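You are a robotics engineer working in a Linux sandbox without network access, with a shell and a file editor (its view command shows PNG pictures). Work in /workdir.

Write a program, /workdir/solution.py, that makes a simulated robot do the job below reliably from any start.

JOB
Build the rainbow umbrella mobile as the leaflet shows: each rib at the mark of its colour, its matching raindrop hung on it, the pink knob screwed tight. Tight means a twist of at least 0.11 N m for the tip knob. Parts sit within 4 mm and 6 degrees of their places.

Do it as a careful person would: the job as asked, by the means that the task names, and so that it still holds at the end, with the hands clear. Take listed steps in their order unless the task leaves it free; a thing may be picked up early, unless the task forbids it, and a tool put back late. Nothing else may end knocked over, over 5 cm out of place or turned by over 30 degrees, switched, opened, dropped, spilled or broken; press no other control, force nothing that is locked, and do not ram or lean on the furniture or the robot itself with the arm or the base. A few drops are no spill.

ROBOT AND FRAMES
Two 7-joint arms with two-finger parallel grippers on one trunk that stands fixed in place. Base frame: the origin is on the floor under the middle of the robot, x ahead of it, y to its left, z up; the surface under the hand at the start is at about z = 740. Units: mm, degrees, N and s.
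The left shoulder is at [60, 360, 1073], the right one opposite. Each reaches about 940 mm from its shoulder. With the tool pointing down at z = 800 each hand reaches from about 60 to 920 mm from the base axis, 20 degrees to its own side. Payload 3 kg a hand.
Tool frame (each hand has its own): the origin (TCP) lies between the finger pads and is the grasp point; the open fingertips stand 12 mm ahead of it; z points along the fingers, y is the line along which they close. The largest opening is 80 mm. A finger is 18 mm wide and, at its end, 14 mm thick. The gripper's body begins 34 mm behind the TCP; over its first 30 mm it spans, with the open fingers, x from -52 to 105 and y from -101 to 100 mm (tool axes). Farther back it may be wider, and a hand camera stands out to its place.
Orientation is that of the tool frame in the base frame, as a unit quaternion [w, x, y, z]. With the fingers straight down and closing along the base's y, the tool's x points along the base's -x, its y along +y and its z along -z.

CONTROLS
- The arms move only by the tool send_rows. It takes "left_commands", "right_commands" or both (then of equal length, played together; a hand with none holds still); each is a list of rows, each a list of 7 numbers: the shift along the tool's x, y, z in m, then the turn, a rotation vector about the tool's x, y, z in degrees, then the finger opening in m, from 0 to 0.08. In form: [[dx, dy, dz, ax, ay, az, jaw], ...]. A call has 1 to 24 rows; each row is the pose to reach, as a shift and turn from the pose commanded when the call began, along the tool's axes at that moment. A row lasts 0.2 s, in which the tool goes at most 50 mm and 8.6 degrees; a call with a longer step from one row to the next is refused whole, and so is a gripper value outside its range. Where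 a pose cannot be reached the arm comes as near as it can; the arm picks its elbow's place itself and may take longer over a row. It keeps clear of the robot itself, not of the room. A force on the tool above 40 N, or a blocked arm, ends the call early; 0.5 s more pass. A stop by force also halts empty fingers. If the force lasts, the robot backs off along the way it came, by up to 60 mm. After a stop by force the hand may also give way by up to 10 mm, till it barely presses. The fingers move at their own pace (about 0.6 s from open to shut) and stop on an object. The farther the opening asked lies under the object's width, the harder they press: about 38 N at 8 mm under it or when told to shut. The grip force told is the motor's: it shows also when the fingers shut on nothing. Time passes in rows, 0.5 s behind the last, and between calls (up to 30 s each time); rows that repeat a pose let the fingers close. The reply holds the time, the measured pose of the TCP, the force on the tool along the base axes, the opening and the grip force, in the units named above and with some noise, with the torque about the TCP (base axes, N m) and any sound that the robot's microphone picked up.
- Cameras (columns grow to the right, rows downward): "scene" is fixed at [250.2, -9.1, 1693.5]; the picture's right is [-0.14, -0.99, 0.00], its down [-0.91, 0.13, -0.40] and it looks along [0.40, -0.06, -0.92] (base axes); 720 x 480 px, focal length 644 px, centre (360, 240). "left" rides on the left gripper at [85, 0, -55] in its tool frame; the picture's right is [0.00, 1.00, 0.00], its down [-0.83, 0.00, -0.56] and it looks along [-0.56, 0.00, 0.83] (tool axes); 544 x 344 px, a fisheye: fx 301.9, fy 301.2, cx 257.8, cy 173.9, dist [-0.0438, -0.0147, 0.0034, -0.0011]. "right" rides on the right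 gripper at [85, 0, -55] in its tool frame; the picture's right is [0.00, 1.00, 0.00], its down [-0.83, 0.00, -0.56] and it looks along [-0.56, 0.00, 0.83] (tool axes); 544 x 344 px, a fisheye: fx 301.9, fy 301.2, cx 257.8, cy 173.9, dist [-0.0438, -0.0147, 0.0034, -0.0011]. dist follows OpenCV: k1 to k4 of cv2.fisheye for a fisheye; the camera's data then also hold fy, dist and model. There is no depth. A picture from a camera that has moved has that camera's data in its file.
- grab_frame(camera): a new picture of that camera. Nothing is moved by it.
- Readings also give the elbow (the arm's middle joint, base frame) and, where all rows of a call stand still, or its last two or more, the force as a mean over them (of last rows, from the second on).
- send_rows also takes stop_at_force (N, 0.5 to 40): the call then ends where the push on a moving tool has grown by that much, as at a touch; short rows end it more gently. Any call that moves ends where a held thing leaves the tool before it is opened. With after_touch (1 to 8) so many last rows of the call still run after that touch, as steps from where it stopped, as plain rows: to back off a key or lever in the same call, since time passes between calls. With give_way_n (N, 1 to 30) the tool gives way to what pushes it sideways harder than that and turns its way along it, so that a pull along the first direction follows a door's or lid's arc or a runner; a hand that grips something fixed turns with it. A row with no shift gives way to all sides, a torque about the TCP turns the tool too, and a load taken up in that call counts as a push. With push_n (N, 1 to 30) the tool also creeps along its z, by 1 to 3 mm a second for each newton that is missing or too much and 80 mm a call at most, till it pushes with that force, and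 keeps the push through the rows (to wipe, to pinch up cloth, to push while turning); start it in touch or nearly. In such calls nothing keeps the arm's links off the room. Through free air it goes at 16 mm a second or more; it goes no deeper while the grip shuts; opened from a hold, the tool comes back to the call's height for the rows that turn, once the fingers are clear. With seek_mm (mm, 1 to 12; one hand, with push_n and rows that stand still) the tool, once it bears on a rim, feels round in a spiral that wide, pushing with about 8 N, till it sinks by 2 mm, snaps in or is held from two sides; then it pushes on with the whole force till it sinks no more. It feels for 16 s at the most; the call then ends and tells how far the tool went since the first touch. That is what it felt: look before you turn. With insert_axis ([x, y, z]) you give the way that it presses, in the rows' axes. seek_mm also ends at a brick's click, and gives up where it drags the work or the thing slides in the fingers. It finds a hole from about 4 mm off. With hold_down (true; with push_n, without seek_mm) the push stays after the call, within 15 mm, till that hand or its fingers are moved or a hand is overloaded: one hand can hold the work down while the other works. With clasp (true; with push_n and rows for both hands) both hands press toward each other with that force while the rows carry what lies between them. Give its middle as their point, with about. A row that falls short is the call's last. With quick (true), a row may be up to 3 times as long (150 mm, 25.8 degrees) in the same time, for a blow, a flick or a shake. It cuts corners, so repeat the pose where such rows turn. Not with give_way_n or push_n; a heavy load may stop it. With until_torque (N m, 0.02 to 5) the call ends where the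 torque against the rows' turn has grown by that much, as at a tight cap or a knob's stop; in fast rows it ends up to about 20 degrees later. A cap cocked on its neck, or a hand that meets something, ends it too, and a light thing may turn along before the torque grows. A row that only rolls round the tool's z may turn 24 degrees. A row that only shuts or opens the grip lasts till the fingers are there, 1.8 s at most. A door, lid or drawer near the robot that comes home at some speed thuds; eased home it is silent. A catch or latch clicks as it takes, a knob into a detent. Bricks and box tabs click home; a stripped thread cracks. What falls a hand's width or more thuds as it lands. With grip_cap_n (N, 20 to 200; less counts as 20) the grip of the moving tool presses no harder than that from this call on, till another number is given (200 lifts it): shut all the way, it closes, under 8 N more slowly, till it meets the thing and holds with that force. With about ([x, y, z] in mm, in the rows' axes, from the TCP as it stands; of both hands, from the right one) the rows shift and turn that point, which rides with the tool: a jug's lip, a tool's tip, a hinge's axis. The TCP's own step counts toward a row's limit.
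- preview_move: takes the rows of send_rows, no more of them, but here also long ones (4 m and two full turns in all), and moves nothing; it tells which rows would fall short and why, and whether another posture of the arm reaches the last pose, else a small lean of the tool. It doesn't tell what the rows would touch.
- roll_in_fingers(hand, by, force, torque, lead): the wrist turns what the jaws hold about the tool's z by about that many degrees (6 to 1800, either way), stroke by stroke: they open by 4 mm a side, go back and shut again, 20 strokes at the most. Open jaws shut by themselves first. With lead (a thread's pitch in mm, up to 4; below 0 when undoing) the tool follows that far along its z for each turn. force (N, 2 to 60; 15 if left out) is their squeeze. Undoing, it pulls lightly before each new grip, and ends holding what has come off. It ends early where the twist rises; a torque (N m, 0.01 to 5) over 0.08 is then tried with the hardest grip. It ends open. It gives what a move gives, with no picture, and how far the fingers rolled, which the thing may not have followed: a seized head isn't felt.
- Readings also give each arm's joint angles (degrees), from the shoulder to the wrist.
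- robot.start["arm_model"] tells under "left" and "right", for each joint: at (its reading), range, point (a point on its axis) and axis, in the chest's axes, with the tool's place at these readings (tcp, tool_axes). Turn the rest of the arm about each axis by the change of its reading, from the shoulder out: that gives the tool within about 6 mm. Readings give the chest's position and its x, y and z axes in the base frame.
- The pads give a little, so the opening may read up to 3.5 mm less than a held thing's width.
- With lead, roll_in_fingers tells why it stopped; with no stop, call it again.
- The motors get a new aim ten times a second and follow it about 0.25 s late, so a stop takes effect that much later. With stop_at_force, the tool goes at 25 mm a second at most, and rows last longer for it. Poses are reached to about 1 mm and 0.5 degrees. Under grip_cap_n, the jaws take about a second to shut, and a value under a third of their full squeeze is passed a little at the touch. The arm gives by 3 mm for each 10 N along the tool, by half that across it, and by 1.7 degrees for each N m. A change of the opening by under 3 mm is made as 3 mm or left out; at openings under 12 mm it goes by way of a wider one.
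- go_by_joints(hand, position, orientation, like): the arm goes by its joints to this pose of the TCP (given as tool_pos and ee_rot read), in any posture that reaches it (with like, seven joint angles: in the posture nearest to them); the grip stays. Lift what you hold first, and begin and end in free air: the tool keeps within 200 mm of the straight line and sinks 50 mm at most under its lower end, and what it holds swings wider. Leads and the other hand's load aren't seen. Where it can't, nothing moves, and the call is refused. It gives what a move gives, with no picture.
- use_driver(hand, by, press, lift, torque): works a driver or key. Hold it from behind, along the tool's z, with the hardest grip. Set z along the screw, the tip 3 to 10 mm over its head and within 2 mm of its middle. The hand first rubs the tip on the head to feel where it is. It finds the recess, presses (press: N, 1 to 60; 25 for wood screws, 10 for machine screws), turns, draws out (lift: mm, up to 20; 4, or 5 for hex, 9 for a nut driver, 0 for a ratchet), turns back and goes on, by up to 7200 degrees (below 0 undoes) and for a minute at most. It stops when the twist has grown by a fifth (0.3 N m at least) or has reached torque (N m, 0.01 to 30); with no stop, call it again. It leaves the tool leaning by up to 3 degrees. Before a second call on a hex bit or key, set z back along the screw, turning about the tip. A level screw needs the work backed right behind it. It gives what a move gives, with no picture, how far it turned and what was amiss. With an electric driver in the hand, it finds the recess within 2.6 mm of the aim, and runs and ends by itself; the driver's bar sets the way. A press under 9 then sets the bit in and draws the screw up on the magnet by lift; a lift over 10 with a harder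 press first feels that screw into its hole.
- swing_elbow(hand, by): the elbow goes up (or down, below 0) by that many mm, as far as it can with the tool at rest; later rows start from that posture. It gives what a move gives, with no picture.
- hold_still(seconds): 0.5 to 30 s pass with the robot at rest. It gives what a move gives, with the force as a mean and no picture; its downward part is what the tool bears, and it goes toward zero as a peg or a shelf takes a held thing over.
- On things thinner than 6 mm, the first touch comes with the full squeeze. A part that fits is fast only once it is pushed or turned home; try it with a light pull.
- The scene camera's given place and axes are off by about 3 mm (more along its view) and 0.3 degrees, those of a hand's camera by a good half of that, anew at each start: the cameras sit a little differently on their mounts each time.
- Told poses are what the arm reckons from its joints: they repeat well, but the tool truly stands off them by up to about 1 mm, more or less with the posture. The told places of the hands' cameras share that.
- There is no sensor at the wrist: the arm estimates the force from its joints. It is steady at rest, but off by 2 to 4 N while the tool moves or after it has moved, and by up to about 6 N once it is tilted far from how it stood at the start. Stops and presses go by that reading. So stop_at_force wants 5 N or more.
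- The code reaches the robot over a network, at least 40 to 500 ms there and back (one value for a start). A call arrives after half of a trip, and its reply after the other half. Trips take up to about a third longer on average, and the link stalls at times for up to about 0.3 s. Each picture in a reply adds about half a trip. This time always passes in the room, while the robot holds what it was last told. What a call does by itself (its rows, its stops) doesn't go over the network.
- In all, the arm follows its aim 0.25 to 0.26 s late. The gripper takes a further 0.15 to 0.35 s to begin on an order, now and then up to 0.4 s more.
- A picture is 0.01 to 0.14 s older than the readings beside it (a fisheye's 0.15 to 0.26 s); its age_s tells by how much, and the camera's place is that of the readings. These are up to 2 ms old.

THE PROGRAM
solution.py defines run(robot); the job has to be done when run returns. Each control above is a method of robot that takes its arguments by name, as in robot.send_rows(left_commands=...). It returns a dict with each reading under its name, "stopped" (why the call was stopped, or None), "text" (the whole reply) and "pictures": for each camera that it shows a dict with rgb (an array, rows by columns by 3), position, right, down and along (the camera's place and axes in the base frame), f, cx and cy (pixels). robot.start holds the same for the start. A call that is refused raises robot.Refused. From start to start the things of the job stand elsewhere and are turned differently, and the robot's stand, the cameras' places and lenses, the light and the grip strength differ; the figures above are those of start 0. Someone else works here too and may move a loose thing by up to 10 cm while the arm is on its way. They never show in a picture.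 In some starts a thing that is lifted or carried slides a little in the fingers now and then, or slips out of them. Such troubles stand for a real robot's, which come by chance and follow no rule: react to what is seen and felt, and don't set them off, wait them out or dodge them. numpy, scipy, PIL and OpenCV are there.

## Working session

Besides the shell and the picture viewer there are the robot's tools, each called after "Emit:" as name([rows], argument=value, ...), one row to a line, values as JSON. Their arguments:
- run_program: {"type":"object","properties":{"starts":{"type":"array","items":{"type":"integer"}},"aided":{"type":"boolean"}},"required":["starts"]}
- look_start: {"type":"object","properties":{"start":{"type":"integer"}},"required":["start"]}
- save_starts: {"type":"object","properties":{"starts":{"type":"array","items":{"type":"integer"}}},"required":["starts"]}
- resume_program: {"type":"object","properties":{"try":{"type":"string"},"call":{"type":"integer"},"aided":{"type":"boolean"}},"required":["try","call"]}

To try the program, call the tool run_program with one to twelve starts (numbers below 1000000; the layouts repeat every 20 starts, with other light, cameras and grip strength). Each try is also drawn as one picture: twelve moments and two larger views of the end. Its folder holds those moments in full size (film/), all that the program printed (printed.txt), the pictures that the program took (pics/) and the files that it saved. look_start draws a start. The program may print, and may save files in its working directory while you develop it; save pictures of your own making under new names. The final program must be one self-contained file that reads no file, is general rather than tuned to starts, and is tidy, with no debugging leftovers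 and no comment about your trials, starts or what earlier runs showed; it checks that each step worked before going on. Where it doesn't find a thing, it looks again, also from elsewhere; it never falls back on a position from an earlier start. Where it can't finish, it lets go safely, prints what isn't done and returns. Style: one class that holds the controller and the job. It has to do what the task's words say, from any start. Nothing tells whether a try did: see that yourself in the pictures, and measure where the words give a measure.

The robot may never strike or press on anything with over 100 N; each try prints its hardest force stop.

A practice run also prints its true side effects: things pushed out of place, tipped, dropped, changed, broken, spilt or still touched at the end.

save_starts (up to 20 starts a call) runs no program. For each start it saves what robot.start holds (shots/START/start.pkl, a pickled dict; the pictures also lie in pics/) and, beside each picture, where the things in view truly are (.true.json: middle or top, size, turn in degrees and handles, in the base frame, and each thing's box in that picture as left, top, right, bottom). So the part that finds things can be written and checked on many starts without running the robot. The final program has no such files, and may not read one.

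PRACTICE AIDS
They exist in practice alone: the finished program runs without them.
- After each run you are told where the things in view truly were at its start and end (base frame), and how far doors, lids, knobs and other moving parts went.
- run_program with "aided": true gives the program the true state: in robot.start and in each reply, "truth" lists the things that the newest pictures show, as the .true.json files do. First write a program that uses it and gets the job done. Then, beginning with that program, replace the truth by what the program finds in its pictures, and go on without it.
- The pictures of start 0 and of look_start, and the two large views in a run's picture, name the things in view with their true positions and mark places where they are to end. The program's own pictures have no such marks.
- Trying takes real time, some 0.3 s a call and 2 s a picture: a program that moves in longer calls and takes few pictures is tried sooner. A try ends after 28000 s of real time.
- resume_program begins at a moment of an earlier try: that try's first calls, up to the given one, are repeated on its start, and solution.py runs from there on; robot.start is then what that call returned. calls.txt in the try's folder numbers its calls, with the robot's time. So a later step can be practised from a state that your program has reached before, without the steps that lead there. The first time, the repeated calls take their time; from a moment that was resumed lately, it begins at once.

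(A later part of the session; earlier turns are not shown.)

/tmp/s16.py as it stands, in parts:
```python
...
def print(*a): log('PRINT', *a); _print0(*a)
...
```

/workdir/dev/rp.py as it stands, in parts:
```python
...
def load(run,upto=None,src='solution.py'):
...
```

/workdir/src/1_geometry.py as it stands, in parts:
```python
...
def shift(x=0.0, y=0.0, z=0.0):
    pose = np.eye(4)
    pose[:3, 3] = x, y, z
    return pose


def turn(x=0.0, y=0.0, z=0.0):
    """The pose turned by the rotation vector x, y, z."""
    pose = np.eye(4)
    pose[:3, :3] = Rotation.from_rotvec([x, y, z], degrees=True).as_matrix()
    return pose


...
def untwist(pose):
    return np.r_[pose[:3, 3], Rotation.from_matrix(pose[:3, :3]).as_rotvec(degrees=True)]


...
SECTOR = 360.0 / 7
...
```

```bash
cd /workdir; sed -n '421,$p' src/3_job.py; cat dev/hook.py; cat dev/mk.sh; cat dev/ed.py
```

```text
        self.check_width(hand)
        self.move(hand, shift(z=-1.0) @ tool, speed=15.0, stop_at_force=7.0)
        self.release(hand, self.width(hand) + 14.0)
        self.set_pose(name, upright(self.pose(name), TABLE))

    def free_place(self, name):
        """A place for a round part beyond the raindrops' rack, away from the other one."""
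        other = self.pose("ring" if name == "knob" else "knob")
        places = [shift(x, -125.0, -RACK_HEIGHT) @ upright(self.pose("raindrop rack"), TABLE + RACK_HEIGHT)
                  for x in (-60.0, 60.0)]
        return max(places, key=lambda place: min(apart(place, other), 100.0))

    def move_stand(self, goal):
        """Carries the stand just above the table."""
        hand = self.pick("stand", [hand for hand in HANDS if hand not in self.held], goal)
        self.go(hand, shift(z=7.0) @ self.tool(hand), speed=25.0)
        self.move(hand, self.tool_for(hand, shift(z=7.0) @ goal), speed=25.0, stop_at_force=10.0)
        self.go(hand, shift(z=-7.5) @ self.tool(hand), speed=15.0)
        self.release(hand, self.width(hand) + 24.0)
        self.rise(hand, 60.0)
        self.see_stand(self.look(hand))

    def stand_error(self):
        """The turn that the stand lacks for the left wrist to reach all slots; None if it stands well."""
        stand = self.pose("stand")
        error = (self.wrist("left", self.site) - bearing(stand[:3, 0])) % SECTOR - SECTOR / 2
        error *= len(self.mounted) < 8
        return None if apart(stand, self.site) < 18.0 and abs(error) < 9.0 else error

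    def set_stand(self):
        for _ in range(3):
            if self.stand_error() is None:
                return
            self.move_stand(self.site @ turn(z=bearing(self.pose("stand")[:3, 0]) + self.stand_error()))
        raise Trouble("the stand does not get to its place")

    def clear_site(self, name):
        """Sets the ring or the knob aside where it would end under the ribs or in the stand's way."""
        start = spot(self.pose("stand"))
        way = [shift(*(start + part * (spot(self.site) - start))) for part in np.linspace(0, 1, 9)]
        if self.holder(name) or apart(self.pose(name), self.site) < ELBOW_ROOM \
                or min(apart(self.pose(name), pose) for pose in way) < 92.0:
            hand = self.pick(name, ["right"])
            self.set_down(hand, shift(*spot(self.free_place(name))[:2], self.taken_from[name][2, 3])
                          @ turn(z=90.0) @ DOWN)

    # -------------------------------------------------------------- what is in the hand

    def check_width(self, hand):
        if self.width(hand) < 1.5:
            raise Trouble(f"the {self.held[hand][0]} has slipped out")

    def check_grip(self, hand, view, play):
        """Tells whether the held part sits in the fingers as it did, a flat one to within `play`."""
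        self.check_width(hand)
        name, tool = self.held[hand][0], self.tool(hand)
        if name in ("ring", "knob"):
            item = {**self.things[name], "shape": hole_shape() if name == "ring" else SHAPES[name]}
            motion, share, _ = fit([view], [item], [4, 1, 0.2, 0.2, 6 if name == "knob" else 0.2, 0.1],
                                   reaches=(12, 8, 4, 2, 2), frame=tool)
            step = untwist(inv(tool) @ motion @ tool)
            return share > 0.3 and abs(step[0]) < 3.0 and abs(step[4]) < 5.0
        step = far_end_shift(view, self.things[name])
        return step is not None and norm(step) < play

    def trim_grip(self, hand, view):
        """Corrects where a flat part is thought to sit in the fingers by its far end."""
        name = self.held[hand][0]
        step = far_end_shift(view, self.things[name]) if kind_of(name) in FLAT else None
        if step is not None:
            self.set_pose(name, shift(*step) @ self.pose(name))
            self.hold(hand, name)

    def gauge(self, hand):
        """Shows a flat part that has slid in the fingers to the other hand's camera."""
        name, other, side = self.held[hand][0], OTHER[hand], SIDE[hand]
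        station = shift(self.site[0, 3], self.site[1, 3] + 120.0 * side, 1020.0)
        self.park(other)
        self.travel(hand, station @ DOWN)
        self.travel(other, station @ shift(-15.0, -165.0 * side, 75.0) @ turn(z=90.0 * side) @ turn(y=-34) @ DOWN)
        view, tool = self.look(other), self.tool(hand)
        self.park(other)
        matches = [self.match([view], [name], [8, 0.8, 8, 0.3, 15, 0.3], tool @ turn(y=angle) @ inv(self.held[hand][1]),
                              frame=tool, reaches=(12, 8, 5, 3, 2)) for angle in range(-40, 41, 10)]
        pose, share, _ = max(matches, key=lambda match: match[2])
        if share < 0.55:
            raise Trouble(f"the {name} is not to be made out in the fingers")
        self.set_pose(name, pose)
        self.hold(hand, name)
        self.trim_grip(hand, self.look(hand))

    def bring(self, hand, way, rib=None):
        """Brings the held part down along the poses `way()`, which move with the stand or a rib."""
        name = self.held[hand][0]
        for play in (1.7, 2.0, 2.5):
            self.travel(hand, self.over(hand, self.tool_for(hand, way()[0])))
            high = self.look(hand)
            self.see_stand(high)
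            if self.stand_error() is not None:
                raise Trouble("the stand has been moved")
            if self.check_grip(hand, high, play + 1.0):
                if rib:
                    self.see_rib([high], rib)
                self.go(hand, *(self.tool_for(hand, pose) for pose in way()))
                low = self.look(hand)
                if rib:
                    self.see_rib([high, low], rib)
                else:
                    self.see_stand(low)
                if self.check_grip(hand, low, play):
                    self.trim_grip(hand, low)
                    return
            if name in ("ring", "knob"):
                self.set_down(hand, self.taken_from[name])
                break
            self.gauge(hand)
        raise Trouble(f"the {name} slid in the fingers")

    def insert(self, hand, seat, depth):
        """Lowers the held part `depth` into its seat, feeling its way on a rim; tells whether it is in."""
        name, enough = self.held[hand][0], seat[2, 3] + depth / 2
        self.settle(hand, shift(z=depth + 5.0) @ seat)
        self.slide(hand, shift(z=-2.0) @ seat, speed=6.0, stop_at_force=7.0)
        if self.pose(name)[2, 3] > enough:
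            self.send(hand, [self.tool(hand)] * 4, push_n=10.0, seek_mm=4.0,
                      insert_axis=(-self.tool(hand)[2, :3]).tolist())
        self.check_width(hand)
        return self.pose(name)[2, 3] <= enough

    def is_fast(self, hand):
        """Tries the held part with a light pull."""
        before = self.tool(hand)
        fast = not self.move(hand, shift(z=9.0) @ before, speed=6.0, stop_at_force=6.0)
        self.check_width(hand)
        if fast:
            self.go(hand, before, speed=6.0)
        return fast

    # -------------------------------------------------------------- the leaflet's steps

    def between_ribs(self, hand, height):
        """The tool over the hub, with its camera looking between two ribs."""
        stand = upright(self.pose("stand"), HUB_TOP + height)
        return stand @ turn(z=round((self.wrist(hand, stand) - bearing(stand[:3, 0])) / SECTOR) * SECTOR) @ DOWN

    def on_axis(self, hand, height):
        """The pose for a held round part over the hub."""
        tool = self.between_ribs(hand, height)
        return upright(tool, tool[2, 3]) @ turn(z=-bearing(self.held[hand][1][:3, 0]))

    def mount_rib(self, name):
        def slot():
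            return slot_pose(self.pose("stand"), self.things[name]["tone"])

        self.set_stand()
        hand = self.pick(name, ["left"])
        self.rise(hand, 25.0)
        self.bring(hand, lambda: [slot() @ shift(12.0, 7.0, 40.0)])
        if not self.insert(hand, slot(), TAB_DEPTH):
            raise Trouble(f"the {name} did not go in")
        self.release(hand, 16.0)
        self.rise(hand, 60.0)
        self.go(hand, self.tool(hand) @ shift(y=-45.0))
        view = self.look(hand)
        self.see_stand(view)
        self.see_rib([view], name)
        self.mounted.append(name)

    def put_ring(self, name):
        self.set_stand()
        hand = self.pick(name)
        self.bring(hand, lambda: [self.on_axis(hand, STUD_TOP + 25.0)])
        seat = self.on_axis(hand, RING_SEAT)
        if not self.insert(hand, seat, STUD_TOP - RING_SEAT):
            raise Trouble("the ring did not go over the stud")
        self.release(hand, 50.0)
        self.rise(hand, 50.0)
        view = self.look(hand)
        self.see_stand(view)
        if not self.locate([view], name, [1, 1, 1, 2, 2, 0.1], 0.3, guess=seat):
            raise Trouble("the ring does not lie on the ribs")
        self.mounted.append(name)

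    def start_knob(self, name):
        self.set_stand()
        hand = self.pick(name)
        self.bring(hand, lambda: [self.on_axis(hand, STUD_TOP + 25.0)])
        if not (self.insert(hand, self.on_axis(hand, STUD_TOP - 3.0), 3.0) or self.is_fast(hand)):
            raise Trouble("the knob did not take on the stud")
        del self.held[hand]
        self.call("roll_in_fingers", hand=hand, by=360, force=15.0, lead=PITCH)
        self.see_knob(hand)
        self.mounted.append(name)

    def see_knob(self, hand):
        """Lets go of the knob and looks at it; gives how far the stand has turned along."""
        before, height = self.pose("stand"), self.pose("knob")[2, 3] - HUB_TOP
        self.set_fingers(hand, 42.0)
        self.rise(hand, 45.0)
        self.roll(hand, SIDE[hand] * (self.readings[hand + "_joint angles"][6] - WRIST_MIDDLE))
        self.straighten(hand)
        self.go(hand, self.between_ribs(hand, KNOB_SEAT + 62.0))
        view = self.look(hand)
        self.see_stand(view)
        if not self.locate([view], "knob", [1, 1, 3, 0.5, 0.5, 0.1], 0.35, reaches=(10, 6, 4, 2, 2),
                           guess=self.pose("stand") @ shift(z=height)):
            raise Trouble("the knob is not on the stud", "knob")
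        return -untwist(inv(before) @ self.pose("stand"))[5]

    def tighten_knob(self, name):
        """Runs the knob home, then turns on till the whole stand turns along, which takes well over TIGHT."""
        hand, home = min(HANDS, key=lambda hand: apart(self.tool(hand), self.site)), False
        self.opening[hand] = 42.0
        for _ in range(10):
            grip = self.between_ribs(hand, KNOB_SEAT + (16.5 if home else 18.0))
            if apart(self.tool(hand), grip) > 8.0:
                self.travel(hand, shift(z=45.0) @ grip)
            self.go(hand, shift(z=45.0) @ grip)
            self.go(hand, grip, speed=25.0, stop_at_force=8.0)
            if home:
                self.set_fingers(hand, 0.0)
                self.roll(hand, 60.0)
                if self.see_knob(hand) > 20.0 and self.pose(name)[2, 3] < HUB_TOP + KNOB_SEAT + 2.5:
                    return
                home = False
            else:
                reply = self.call("roll_in_fingers", hand=hand, by=720, force=15.0, torque=2 * TIGHT, lead=PITCH)
                home = abs(self.see_knob(hand)) > 15.0 or reply["stopped"]
        raise Trouble("the knob does not get tight")

    def hang_raindrop(self, name):
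        rib = name.replace("raindrop", "rib")

        def hook(out, up, tilt=DROP_LEAN):
            poses = [self.pose(rib) @ NOTCH @ shift(out, 0.0, up) @ turn(y=tilt) @ turn(z=side)
                     for side in (-90, 90)]
            return min(poses, key=lambda pose: abs(self.yaw(hand, self.tool_for(hand, pose))
                                                   - self.wrist(hand, self.pose("stand"))))

        self.set_stand()
        hand = self.pick(name, ["right"])
        self.rise(hand, 25.0)
        self.bring(hand, lambda: [hook(32.0, 12.0, 0.0), hook(24.0, 4.0)], rib)
        self.settle(hand, hook(19.0, 3.8))
        way = [shift(*(spot(hook(*point)) - spot(self.pose(name)))) @ self.tool(hand)
               for point in ((13.0, 3.8), (10.0, 7.5), (0.0, 7.0))]
        self.move(hand, *way, speed=7.0, stop_at_force=7.0)
        self.locate([self.look(hand)], rib, [4, 0.5, 0.3, 0.2, 0.2, 0.5], reaches=(20, 10, 5, 3, 2))
        if abs((inv(self.pose(rib) @ NOTCH) @ self.pose(name))[0, 3]) > 2.5:
            self.go(hand, shift(*self.pose(rib)[:3, 0] * 28.0) @ self.tool(hand), speed=12.0)
            raise Trouble(f"the {name} did not go over its hook")
        hanging = hook(0.0, 0.0)
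        self.slide(hand, hook(-1.5, -0.7), speed=8.0, stop_at_force=7.0)
        self.release(hand, 12.0)
        self.opening[hand] = 22.0
        self.rise(hand, 40.0)
        if not self.locate([self.look(hand)], name, [2, 2, 2, 5, 5, 5],
                           guess=upright(hanging, hanging[2, 3])):
            raise Trouble(f"the {name} does not hang on its rib")
        self.mounted.append(name)

    def recover(self):
        """Gets the hands clear after a step that did not work."""
        for hand in HANDS:
            if hand in self.held and (self.width(hand) < 1.5 or self.held[hand][0] == "stand"):
                name, grip = self.held.pop(hand)
                if name != "stand":
                    self.lost(hand, name, grip)
            if self.tool(hand)[2, 3] < CLEAR_HEIGHT:
                if hand not in self.held:
                    self.set_fingers(hand, min(self.width(hand) + 8.0, 80.0))
                self.move(hand, self.over(hand, self.tool(hand)), speed=60.0)
            if hand in self.held and kind_of(self.held[hand][0]) in FLAT:
                self.gauge(hand)

    def lost(self, hand, name, grip):
        self.set_pose(name, self.taken_from[name] @ inv(grip))

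    def attempt(self, step, name):
        """Does a step, anew where it goes wrong; tells whether it worked."""
        for _ in range(TRIES):
            try:
                step(name)
                return True
            except (Trouble, self.robot.Refused) as trouble:
                print(f"{name}: {trouble}")
                self.recover()
        return False

    def run(self):
        self.survey()
        steps = [(self.clear_site, "knob"), (self.clear_site, "ring")]
        steps += [(self.mount_rib, colour + " rib") for colour in COLOURS]
        steps += [(self.put_ring, "ring"), (self.start_knob, "knob"), (self.tighten_knob, "knob")]
        steps += [(self.hang_raindrop, colour + " raindrop") for colour in COLOURS]
        for step, name in steps:
            if not self.attempt(step, name):
                return
        for hand in HANDS:
            self.park(hand)


def run(robot):
    MobileBuilder(robot).run()


# ================================================================== dev hook
import pickle as _pk, time as _tm, traceback as _tb, os as _os, sys as _sys
np.set_printoptions(suppress=True, linewidth=220, precision=2)
_LOG = []; _REC = []; _FITS = []; _STATES = {}; _B = []
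_init0 = MobileBuilder.__init__
def _init(self, robot): _init0(self, robot); _B.append(self)
MobileBuilder.__init__ = _init
def _snap(b):
    import copy
    d = {k: copy.deepcopy(v) for k, v in vars(b).items() if k not in ('robot', 'readings', 'things')}
    d['things'] = {n: dict(t, shape=_name(t), pose=t['pose'].copy()) for n, t in b.things.items()}
    return d
def restore(robot, run, call):
    'call: numbered as in that run\'s own log'
    b = MobileBuilder(robot); d = _pk.load(open(f'/workdir/runs/{run}/states.pkl', 'rb'))[call]
    vars(b).update(d)
    for t in b.things.values(): t['shape'] = SHAPES[t['shape']]
    rec = _pk.load(open(f'/workdir/runs/{run}/rec.pkl', 'rb'))
    for r in rec[:call + 1]: b.readings.update(r[2])
    b.readings.update(robot.start)
    return b
def log(*a): _LOG.append(' '.join(str(x) for x in a))
def brief(p): return np.round([*spot(p), *Rotation.from_matrix(p[:3,:3]).as_euler('ZYX',degrees=True)],1)
class Spy:
    def __init__(s, robot, replay=None):
        s.r = robot; s.replay = replay or []; s.start = s.replay[0][2] if s.replay else robot.start; s.n = 0; s.h = 'left'
        _REC.append(('start', {}, s.start))
    def __getattr__(s, name):
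        if name == 'Refused': return s.r.Refused
        def f(**kw):
            if _B: _STATES[s.n] = _snap(_B[-1])
            s.n += 1
            if s.n < len(s.replay):
                rep = s.replay[s.n][2]
                assert s.replay[s.n][0] == name, ('replay differs', s.n, name, s.replay[s.n][0])
            else:
                try: rep = getattr(s.r, name)(**kw)
                except Exception as e:
                    log(f'#{s.n}', name, 'REFUSED', e); raise
            _REC.append((name, kw, rep))
            h = s.h = kw.get('hand') or ('left' if 'left_commands' in kw else 'right' if 'right_commands' in kw else s.h)
            o = {k: v for k, v in kw.items() if not k.endswith('_commands')}
            if name == 'grab_frame': log(f'#{s.n} picture', kw['camera'], *[l for l in rep['text'].split('\n') if l.startswith('heard')])
            elif h + '_tool_pos' in rep:
                log(f'#{s.n}', name[:4], h[0], len(kw.get(h + '_commands', [])), o or '', 'p', np.array(rep[h + '_tool_pos']), 'F', np.array(rep[h + '_ft_force']), 'M', rep[h + '_moment'][2], 'w', rep[h + '_grip_width'], 't', rep['clock'], 'STOP ' + str(rep['stopped'])[:90] if rep['stopped'] else '')
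                extra = [l for l in rep['text'].split('\n') if not l.startswith(('left', 'right', 'clock', 'chest', 'stopped', 'stops so far'))]
                if extra: log('     text:', ' | '.join(extra)[:400])
            return rep
        return f
_fit0 = fit
def _name(it):
    for k, v in SHAPES.items():
        if it['shape'] is v: return k
    return 'pads'
def fit(views, items, slack, others=(), **kw):
    r = _fit0(views, items, slack, others, **kw)
    fr = kw.get('frame'); fr = items[0]['pose'] if fr is None else fr
    log(f'   fit{len(_FITS)}', _name(items[0]), items[0]['tone'], f'x{len(items)} v{len(views)}', 'd', untwist(inv(fr) @ r[0] @ fr), 'share %.2f n %d' % r[1:3], 'at', brief(r[0] @ fr))
    _FITS.append(dict(views=list(views), items=[dict(i) for i in items], others=[dict(i) for i in others], slack=slack, kw=kw, out=r))
    return r
def _finish():
    open('log.txt', 'w').write('\n'.join(_LOG) + '\n')
    _pk.dump(_REC, open('rec.pkl', 'wb')); _pk.dump(_STATES, open('states.pkl', 'wb'))
    if _os.environ.get('KEEPFITS'): _pk.dump(_FITS, open('fits.pkl', 'wb'))
_run0 = globals().get('run')
RESUME = None
def run(robot):
    replay = None
    if RESUME: replay = _pk.load(open(f'/workdir/runs/{RESUME[0]}/rec.pkl', 'rb'))[:RESUME[1] + 1]
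    try: (globals().get('experiment') or _run0)(Spy(robot, replay))
    except Exception: log(_tb.format_exc()); print(_tb.format_exc()[-500:])
    finally: _finish()

_print0 = print
def print(*a): log('PRINT', *a); _print0(*a)
_att0 = MobileBuilder.attempt
def _att(self, step, *a): log('=====', step.__name__, *a); return _att0(self, step, *a)
MobileBuilder.attempt = _att
_fes0 = far_end_shift
def far_end_shift(view, item):
    r = _fes0(view, item); log('   far end', None if r is None else view['tool'][:3, :3].T @ r); return r
#!/bin/bash
# mk.sh [experiment files]: dev build
cd /workdir; cat src/*.py dev/hook.py "$@" > solution.py; python3 -c "import ast;ast.parse(open('solution.py').read())"
class Ed:
    def __init__(s,p): s.p=p; s.s=open(p).read()
    def rep(s,a,b,new):
        i=s.s.index(a); j=s.s.index(b,i) if b else len(s.s); s.s=s.s[:i]+new+s.s[j:]
    def sub(s,a,b):
        assert s.s.count(a)==1,(a,s.s.count(a)); s.s=s.s.replace(a,b)
    def save(s): open(s.p,'w').write(s.s)
```

View /workdir/start0/pics/000_scene.png

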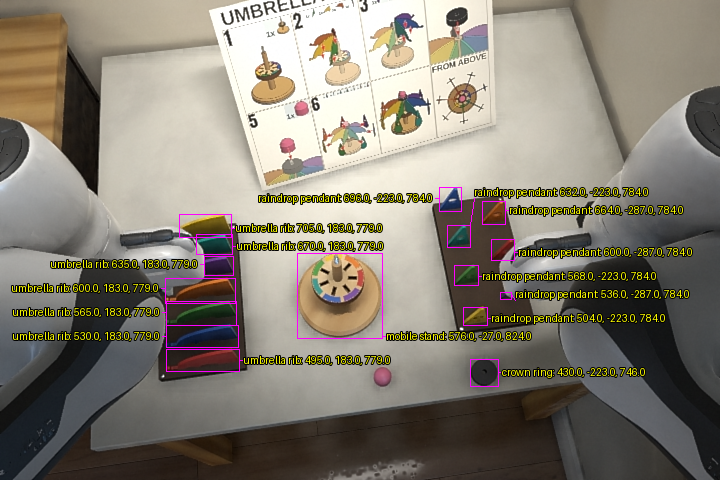

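```bash
cd /workdir; ls runs | tr '\n' ' '; echo; cat dev/x8.py; cat dev/tu.py; cat dev/fin.py; cat dev/an.py; cat dev/dr.py; cat dev/rp.py
```

```text
002_start0 003_start0 004_start0 004_start20 004_start40 005_start1 005_start2 005_start3 005_start4 005_start5 005_start6 005_start7 005_start8 006_start0 007_start0 008_start0 009_start11 009_start7 010_start7 011_start7 012_start100 012_start109 012_start111 012_start116 013_start109 014_start109 015_start200 015_start201 015_start204 015_start207 015_start209 015_start211 015_start212 015_start216 016_start302 016_start303 016_start305 016_start306 016_start308 016_start310 016_start313 016_start314 016_start315 016_start317 016_start318 016_start319 017_start305 017_start310 017_start313 018_start0 018_start11 018_start2 018_start3 018_start4 018_start7 

def experiment(robot):
    b = MobileBuilder(robot); b.survey(); b.set_stand()
    rng = np.random.default_rng(int(abs(robot.start['left_tool_pos'][0]) * 10))
    names = [COLOURS[k] + ' rib' for k in rng.permutation(7)[:3]] + [COLOURS[k] + ' raindrop' for k in rng.permutation(7)[:3]]
    for name in names:
        try:
            hand = b.pick(name, ['left' if kind_of(name) == 'rib' else 'right'])
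            b.rise(hand, 25.0)
            mode = rng.choice(3, p=[0.3, 0.35, 0.35]); top = b.over(hand, b.tool(hand))
            goal = b.over(hand, b.tool_for(hand, slot_pose(b.pose('stand'), b.things[name]['tone']) @ shift(x=0 if kind_of(name) == 'rib' else 110)))
            if mode == 0: b.go(hand, shift(z=rng.uniform(0, 15)) @ b.tool(hand))
            elif mode == 1: b.go(hand, shift(z=rng.uniform(15, 180)) @ b.tool(hand))
            else:
                b.go(hand, top); P = b.leg(hand, b.tool(hand), goal, 220.0); b.go(hand, P[rng.integers(len(P))])
            log('DROP', name, mode, brief(b.pose(name)))
            b.release(hand, 30.0); b.call('hold_still', seconds=1.5)
            b.opening[hand] = 80.0
            x, y = spot(b.pose(name))[:2]; b.lostname = name
            for d in (-120, -40, 40, 120):
                pose = shift(x, y, 965.0) @ turn(z=b.wrist(hand, b.pose(name)) + d) @ shift(x=-40.0) @ DOWN
                if b.strain(hand, pose) < 1.0: b.travel(hand, pose); b.look(hand)
            b.lostname = None
            b.gone = getattr(b, 'gone', []) + [name]
            b.set_pose(name, shift(z=-500.0) @ b.pose(name))
        except Trouble as t:
            log('TROUBLE', t); b.recover()
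import sys,glob,time; sys.path.insert(0,'dev')
from ds import *
from rp import overlay
from mont import *
G=ns(); globals().update({k:G[k] for k in 'carry spot shift brief kind_of'.split()})
np.set_printoptions(suppress=True,precision=1,linewidth=250)
ims=[];lab=[]
for run in sorted(glob.glob('runs/'+sys.argv[1])):
    sets={}
    for i,b,v,rep in views(G,run,lambda b,i:getattr(b,'lostname',None)):
        s=sets.setdefault(b.lostname,[b,[],[]]); s[1].append(v); s[2]+=rep['truth']
    found={}
    for nm,(b,V,T) in sets.items():
        if len(sys.argv)>2 and sys.argv[2] not in nm: continue
        t0=time.time()
        for k,p in found.items(): b.things[k]['pose']=p
        it=b.things[nm]; twins=[t for k,t in b.things.items() if k!=nm and t['tone']==it['tone']]
        gs=G['tumbled_guesses'](V,it,twins,b.area); t1=time.time()
        M=[b.match(V,[nm],[4,4,4,6,6,6],g,reaches=(8,5,3,2,2)) for g in gs]
        pose,share,n=max(M,key=lambda m:m[2]*m[1]); t2=time.time()
        c=carry(pose,(40.5,0,22) if kind_of(nm)=='rib' else (0,0,-3.4))
        t=min((t for t in T if kind_of(nm)[-3:] in t['name']),key=lambda t:np.linalg.norm(t['centre']-c))
        print(run[14:],nm,'share %.2f n %d'%(share,n),'err',t['centre']-c,'tilt %d/%.0f'%(t['tilt'],np.degrees(np.arccos(pose[2,2]))),'normal z %.2f'%abs(pose[2,1]),[round(m[1],2) for m in M],'%.1f+%.1fs'%(t1-t0,t2-t1))
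        if share>0.5: found[nm]=pose
"""true errors of the hung raindrops, from the last truth that shows each"""
import pickle,sys,glob,numpy as np
np.set_printoptions(suppress=True,precision=1,linewidth=200)
def wrap(a,p=180): return (a+p/2)%p-p/2
for run in sorted(glob.glob('runs/'+sys.argv[1])):
    rec=pickle.load(open(run+'/rec.pkl','rb')); st=pickle.load(open(run+'/states.pkl','rb'))
    last=st[max(st)]; out=[]
    for nm in last['mounted']:
        if 'raindrop' not in nm: continue
        i=min(k for k in st if nm in st[k]['mounted'])
        P=st[i]['things'][nm]['pose']; Rb=st[i]['things'][nm.replace('raindrop','rib')]['pose']
        rel=np.linalg.inv(Rb)@P
        est=wrap(np.degrees(np.arctan2(rel[1,0],rel[0,0]))-90)
        T=rec[i][2].get('truth')
        if not T: out.append(f"{nm[:3]} est {est:.1f}"); continue
        d=min((t for t in T if 'drop' in t['name'] and 'rack' not in t['name']),key=lambda t:np.linalg.norm(np.array(t['centre'])-P[:3,3]))
        c=Rb[:3,:3]@(40.8,0,23)+Rb[:3,3]
        r=min((t for t in T if 'rib' in t['name'] and 'rack' not in t['name']),key=lambda t:np.linalg.norm(np.array(t['centre'])-c))
        out.append(f"{nm[:3]} {wrap(d['yaw']-r['yaw']-90):.0f}/{est:.1f} t{d['tilt']} x{rel[0,3]-80.6:.1f}")
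    print(run[5:],*out,sep=' | ')
import pickle,sys,glob,numpy as np
def wrap(a,p=180): return (a+p/2)%p-p/2
A=[]
for run in sorted(sum([glob.glob('runs/'+g) for g in sys.argv[1:]],[])):
    rec=pickle.load(open(run+'/rec.pkl','rb')); st=pickle.load(open(run+'/states.pkl','rb'))
    last=st[max(st)]
    for nm in last['mounted']:
        if 'raindrop' not in nm: continue
        i=min(k for k in st if nm in st[k]['mounted']); T=rec[i][2].get('truth')
        if not T: continue
        s=st[i]['things']; P=s[nm]['pose']; k=s[nm]['tone']; S=s['stand']['pose']
        nominal=np.degrees(np.arctan2(S[1,0],S[0,0]))+k*360/7+90
        d=min((t for t in T if 'drop' in t['name']),key=lambda t:np.linalg.norm(np.array(t['centre'])-P[:3,3]))
        A.append((wrap(d['yaw']-nominal),wrap(np.degrees(np.arctan2(P[1,0],P[0,0]))-nominal),d['tilt'],np.degrees(np.arccos(P[2,2])),*np.degrees(P[2,:2])))
A=np.array(A); np.set_printoptions(suppress=True,precision=1,linewidth=200)
t,e=np.hypot(A[:,0],A[:,2]),np.hypot(A[:,1],A[:,3])
print(len(A),'yaw err',(A[:,0]-A[:,1]).std(),'tilt err',(A[:,2]-A[:,3]).mean(),(A[:,2]-A[:,3]).std(),'total',(t-e).mean(),(t-e).std())
print(np.c_[t,e,A][np.argsort(-np.maximum(t,e))[:22]])
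import sys,glob,pickle,re,numpy as np; sys.path.insert(0,'dev')
from mont import *
COL=("red", "orange", "yellow", "green", "teal", "blue", "purple")
ims=[];lab=[]
for run in sorted(glob.glob('runs/'+sys.argv[1])):
    rec=pickle.load(open(run+'/rec.pkl','rb')); st=pickle.load(open(run+'/states.pkl','rb'))
    drops=[l.strip() for l in open(run+'/log.txt') if l.startswith(('DROP','TROUBLE'))]
    seen={}
    for i,(n,kw,rep) in enumerate(rec):
        if n=='grab_frame' and st[i-1].get('lostname'): seen.setdefault(st[i-1]['lostname'],[]).append(i)
    for d in drops: print(run[5:],d[:70])
    for nm,ids in seen.items():
        i=ids[1]; ims.append(cv2.resize(rec[i][2]['pictures'][rec[i][1]['camera']]['rgb'][::-1,::-1][70:,90:454].copy(),None,fx=0.85,fy=0.85,interpolation=cv2.INTER_AREA)); lab.append(run[14:]+' '+nm[:-5 if 'drop' in nm else None])
mont(ims,6,labels=lab)
"""offline replay of a recorded run through the current solution.py: rp.load(run) -> namespace with _FITS"""
import sys,pickle; sys.path.insert(0,'dev')
from mont import *
def load(run,upto=None,src='solution.py'):
    G={}; exec(open(src).read(),G)
    rec=pickle.load(open(f'runs/{run}/rec.pkl','rb'))[:upto]
    class Dead:
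        Refused=RuntimeError
        def __getattr__(s,n): raise EOFError
    try: (G.get('experiment') or G['_run0'])(G['Spy'](Dead(),rec))
    except Exception as e: print('replay ended:',repr(e)[:200])
    G['rec']=rec
    return G
def overlay(G,v,items,others=(),s=3,pad=20,reach=2,size=None):
    im=up(np.clip(v['rgb'],0,255).astype(np.uint8),s); P=[]
    for it in items:
        pts,sl,off,w=G['match_edges'](v,it,reach,[*v['hands'],*others,*(m for m in items if m is not it)])
        if not len(pts): continue
        px=G['project'](v,pts); P.append(px)
        for p,o,k in zip(px,off,w):
            c=(0,255,0) if k>0 and abs(o)<1 else (255,255,0) if k>0 else (255,0,255)
            cv2.circle(im,tuple(int(round(a*16)) for a in (p+0.5)*s-0.5),16,c,-1,cv2.LINE_AA,4)
    if P:
        P=np.vstack(P); lo=np.maximum(P.min(0)-pad,0); hi=P.max(0)+pad
        im=im[int(lo[1]*s):int(hi[1]*s),int(lo[0]*s):int(hi[0]*s)]
    if size: im=im[:size[1],:size[0]]
    return im[::-1,::-1].copy()
def show(G,ids,cols=3,s=3,**kw):
    ims=[];lab=[]
    for i in ids:
        f=G['_FITS'][i]; items=[{**it,'pose':f['out'][0]@it['pose']} for it in f['items']]
        for v in f['views']:
            ims.append(overlay(G,v,items,f['others'],s,**kw)); lab.append(f"{i} {f['out'][1]:.2f}")
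    mont(ims,cols,labels=lab)
def pics(run,ids=None,cols=3,s=1):
    rec=pickle.load(open(f'runs/{run}/rec.pkl','rb'))
    P=[(i,r[2]['pictures'][r[1]['camera']]['rgb']) for i,r in enumerate(rec) if r[0]=='grab_frame' and (ids is None or i in ids)]
    mont([up(p[::-1,::-1].copy(),s) for i,p in P],cols,labels=[i for i,p in P])
if __name__=='__main__':
    a=sys.argv
    if a[1]=='pics': pics(a[2],None if a[3]=='all' else [int(x) for x in a[3].split(',')],int(a[4]),float(a[5]))
    if a[1]=='fits': show(load(a[2]),[int(x) for x in a[3].split(',')],int(a[4]),float(a[5]))
    if a[1]=='log': print('\n'.join(load(a[2])['_LOG']))
```

```bash
cd /workdir; cat dev/ds.py; ls runs/017_start305 | head -20; cat > dev/he.py <<'E'
"""hung drops: estimated error against the nominal place; true angle at first and last sight"""
import pickle,sys,glob,numpy as np
G={}; exec(open('src/1_geometry.py').read(),G); globals().update({k:G[k] for k in 'shift turn untwist inv SECTOR'.split()})
np.set_printoptions(suppress=True,precision=1,linewidth=200)
def wrap(a,p=180): return (a+p/2)%p-p/2
A=[]
for run in sorted(sum([glob.glob('runs/'+g) for g in sys.argv[1:]],[])):
    rec=pickle.load(open(run+'/rec.pkl','rb')); st=pickle.load(open(run+'/states.pkl','rb'))
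    last=st[max(st)]
    for nm in last['mounted']:
        if 'raindrop' not in nm: continue
        i=min(k for k in st if nm in st[k]['mounted'])
        s=st[i]['things']; P=s[nm]['pose']; k=s[nm]['tone']; S=s['stand']['pose']
        N=S@turn(z=k*SECTOR)@shift(21+80.6,0,-2.2)
        e=min((untwist(inv(N)@P@turn(z=d)) for d in (-90,90)),key=np.linalg.norm)
        nominal=np.degrees(np.arctan2(S[1,0],S[0,0]))+k*360/7+90
        tr=[]
        for j in range(i,len(rec)):
            for t in rec[j][2].get('truth') or []:
                if 'drop' in t['name'] and np.linalg.norm(np.array(t['centre'])-P[:3,3])<15: tr.append((wrap(t['yaw']-nominal),t['tilt'],*(inv(N)@[*t['centre'],1])[:3]))
        if tr: A.append((*e,np.linalg.norm(e[3:]),np.hypot(*tr[0][:2]),np.hypot(*tr[-1][:2]),*tr[-1][2:]))
A=np.array(A); print(len(A)); print(A.mean(0)); print(A.std(0)); print(A.min(0)); print(A.max(0))
print(A[np.argsort(-A[:,6:9].max(1))[:14]]); print('late change',np.sort(A[:,8]-A[:,7])[[0,1,2,-5,-4,-3,-2,-1]])
E
python3 dev/he.py '016*' '017*'
```

```text
"""views from recorded runs, with the builder's state just before each"""
import pickle,glob,numpy as np
def ns(src='solution.py'):
    G={}; exec(open(src).read(),G); return G
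def views(G,run,want=lambda b,i:True):
    rec=pickle.load(open(run+'/rec.pkl','rb')); st=pickle.load(open(run+'/states.pkl','rb'))
    rd={}
    for i,(name,kw,rep) in enumerate(rec):
        rd.update(rep)
        if name!='grab_frame' or i-1 not in st: continue
        class Rb:
            start=rd; Refused=RuntimeError
            def grab_frame(s,camera): return rep
        b=G['MobileBuilder'](Rb()); G['_B'].clear()
        vars(b).update(st[i-1])
        for t in b.things.values():
            if isinstance(t['shape'],str): t['shape']=G['SHAPES'][t['shape']]
        if want(b,i): yield i,b,b.look(kw['camera']),rep
calls.txt
film
film.png
log.txt
pics
printed.txt
rec.pkl
solution.py
states.pkl
64
[-0.4 -0.4 -2.7  0.3  1.3 -0.6  3.3  3.1  2.8  0.5 -2.2 -5. ]
[1.6 1.1 0.5 2.2 0.5 2.3 1.3 1.3 1.  3.3 3.2 0.2]
[ -4.7  -3.8  -3.7  -5.    0.   -5.6   1.2   1.    1.   -6.5 -12.7  -5.7]
[ 2.3  3.2 -1.5  4.3  2.4  4.5  7.4  7.4  6.  12.4  9.3 -4.4]
[[  0.8   0.3  -2.9  -4.1   2.3  -5.6   7.3   7.4   5.4   2.4  -4.2  -4.7]
 [  1.3  -0.   -2.   -5.    2.2  -4.9   7.4   6.6   6.   10.2  -7.7  -5. ]
 [ -4.7  -0.6  -1.5   4.2   1.3   2.8   5.2   6.3   3.5  -2.8  -5.4  -4.8]
 [ -0.1  -0.2  -3.1   2.8   2.4   4.5   5.9   5.9   5.9  -0.8  -0.9  -5.4]
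 [ -0.8  -1.5  -2.4  -1.    2.   -5.1   5.6   5.7   4.5  -1.   -6.7  -4.9]
 [  1.2  -0.2  -2.5   3.2   2.2   3.9   5.5   5.5   4.1  -0.6  -1.3  -5.2]
 [  1.4  -0.9  -2.1   4.3   1.6   2.2   5.1   4.1   4.1   2.3   0.6  -5.4]
 [  0.5   0.5  -2.5  -1.6   2.2  -3.5   4.4   4.9   4.    2.7  -2.1  -4.9]
 [  1.2  -1.3  -3.1   3.3   1.3   3.3   4.8   4.9   3.5   1.4  -2.5  -4.9]
 [ -2.   -3.8  -3.1   1.2   1.1  -3.1   3.5   3.1   4.8   0.2  -5.   -5. ]
 [ -0.9  -0.9  -2.1  -1.5   1.9  -3.9   4.6   3.4   3.5   1.1 -12.7  -4.8]
 [  1.6  -1.3  -2.6   2.9   2.    2.8   4.5   2.8   2.8   1.   -2.4  -5.1]
 [ -0.3   0.1  -3.7  -1.3   0.8  -3.9   4.2   4.5   4.5  -0.6  -2.8  -5.1]
 [ -2.7  -1.1  -2.2  -1.9   1.1  -3.7   4.3   3.7   2.9   1.6   2.3  -4.9]]
late change [-2.8 -2.  -1.4  0.5  0.6  1.   1.3  1.7]
```

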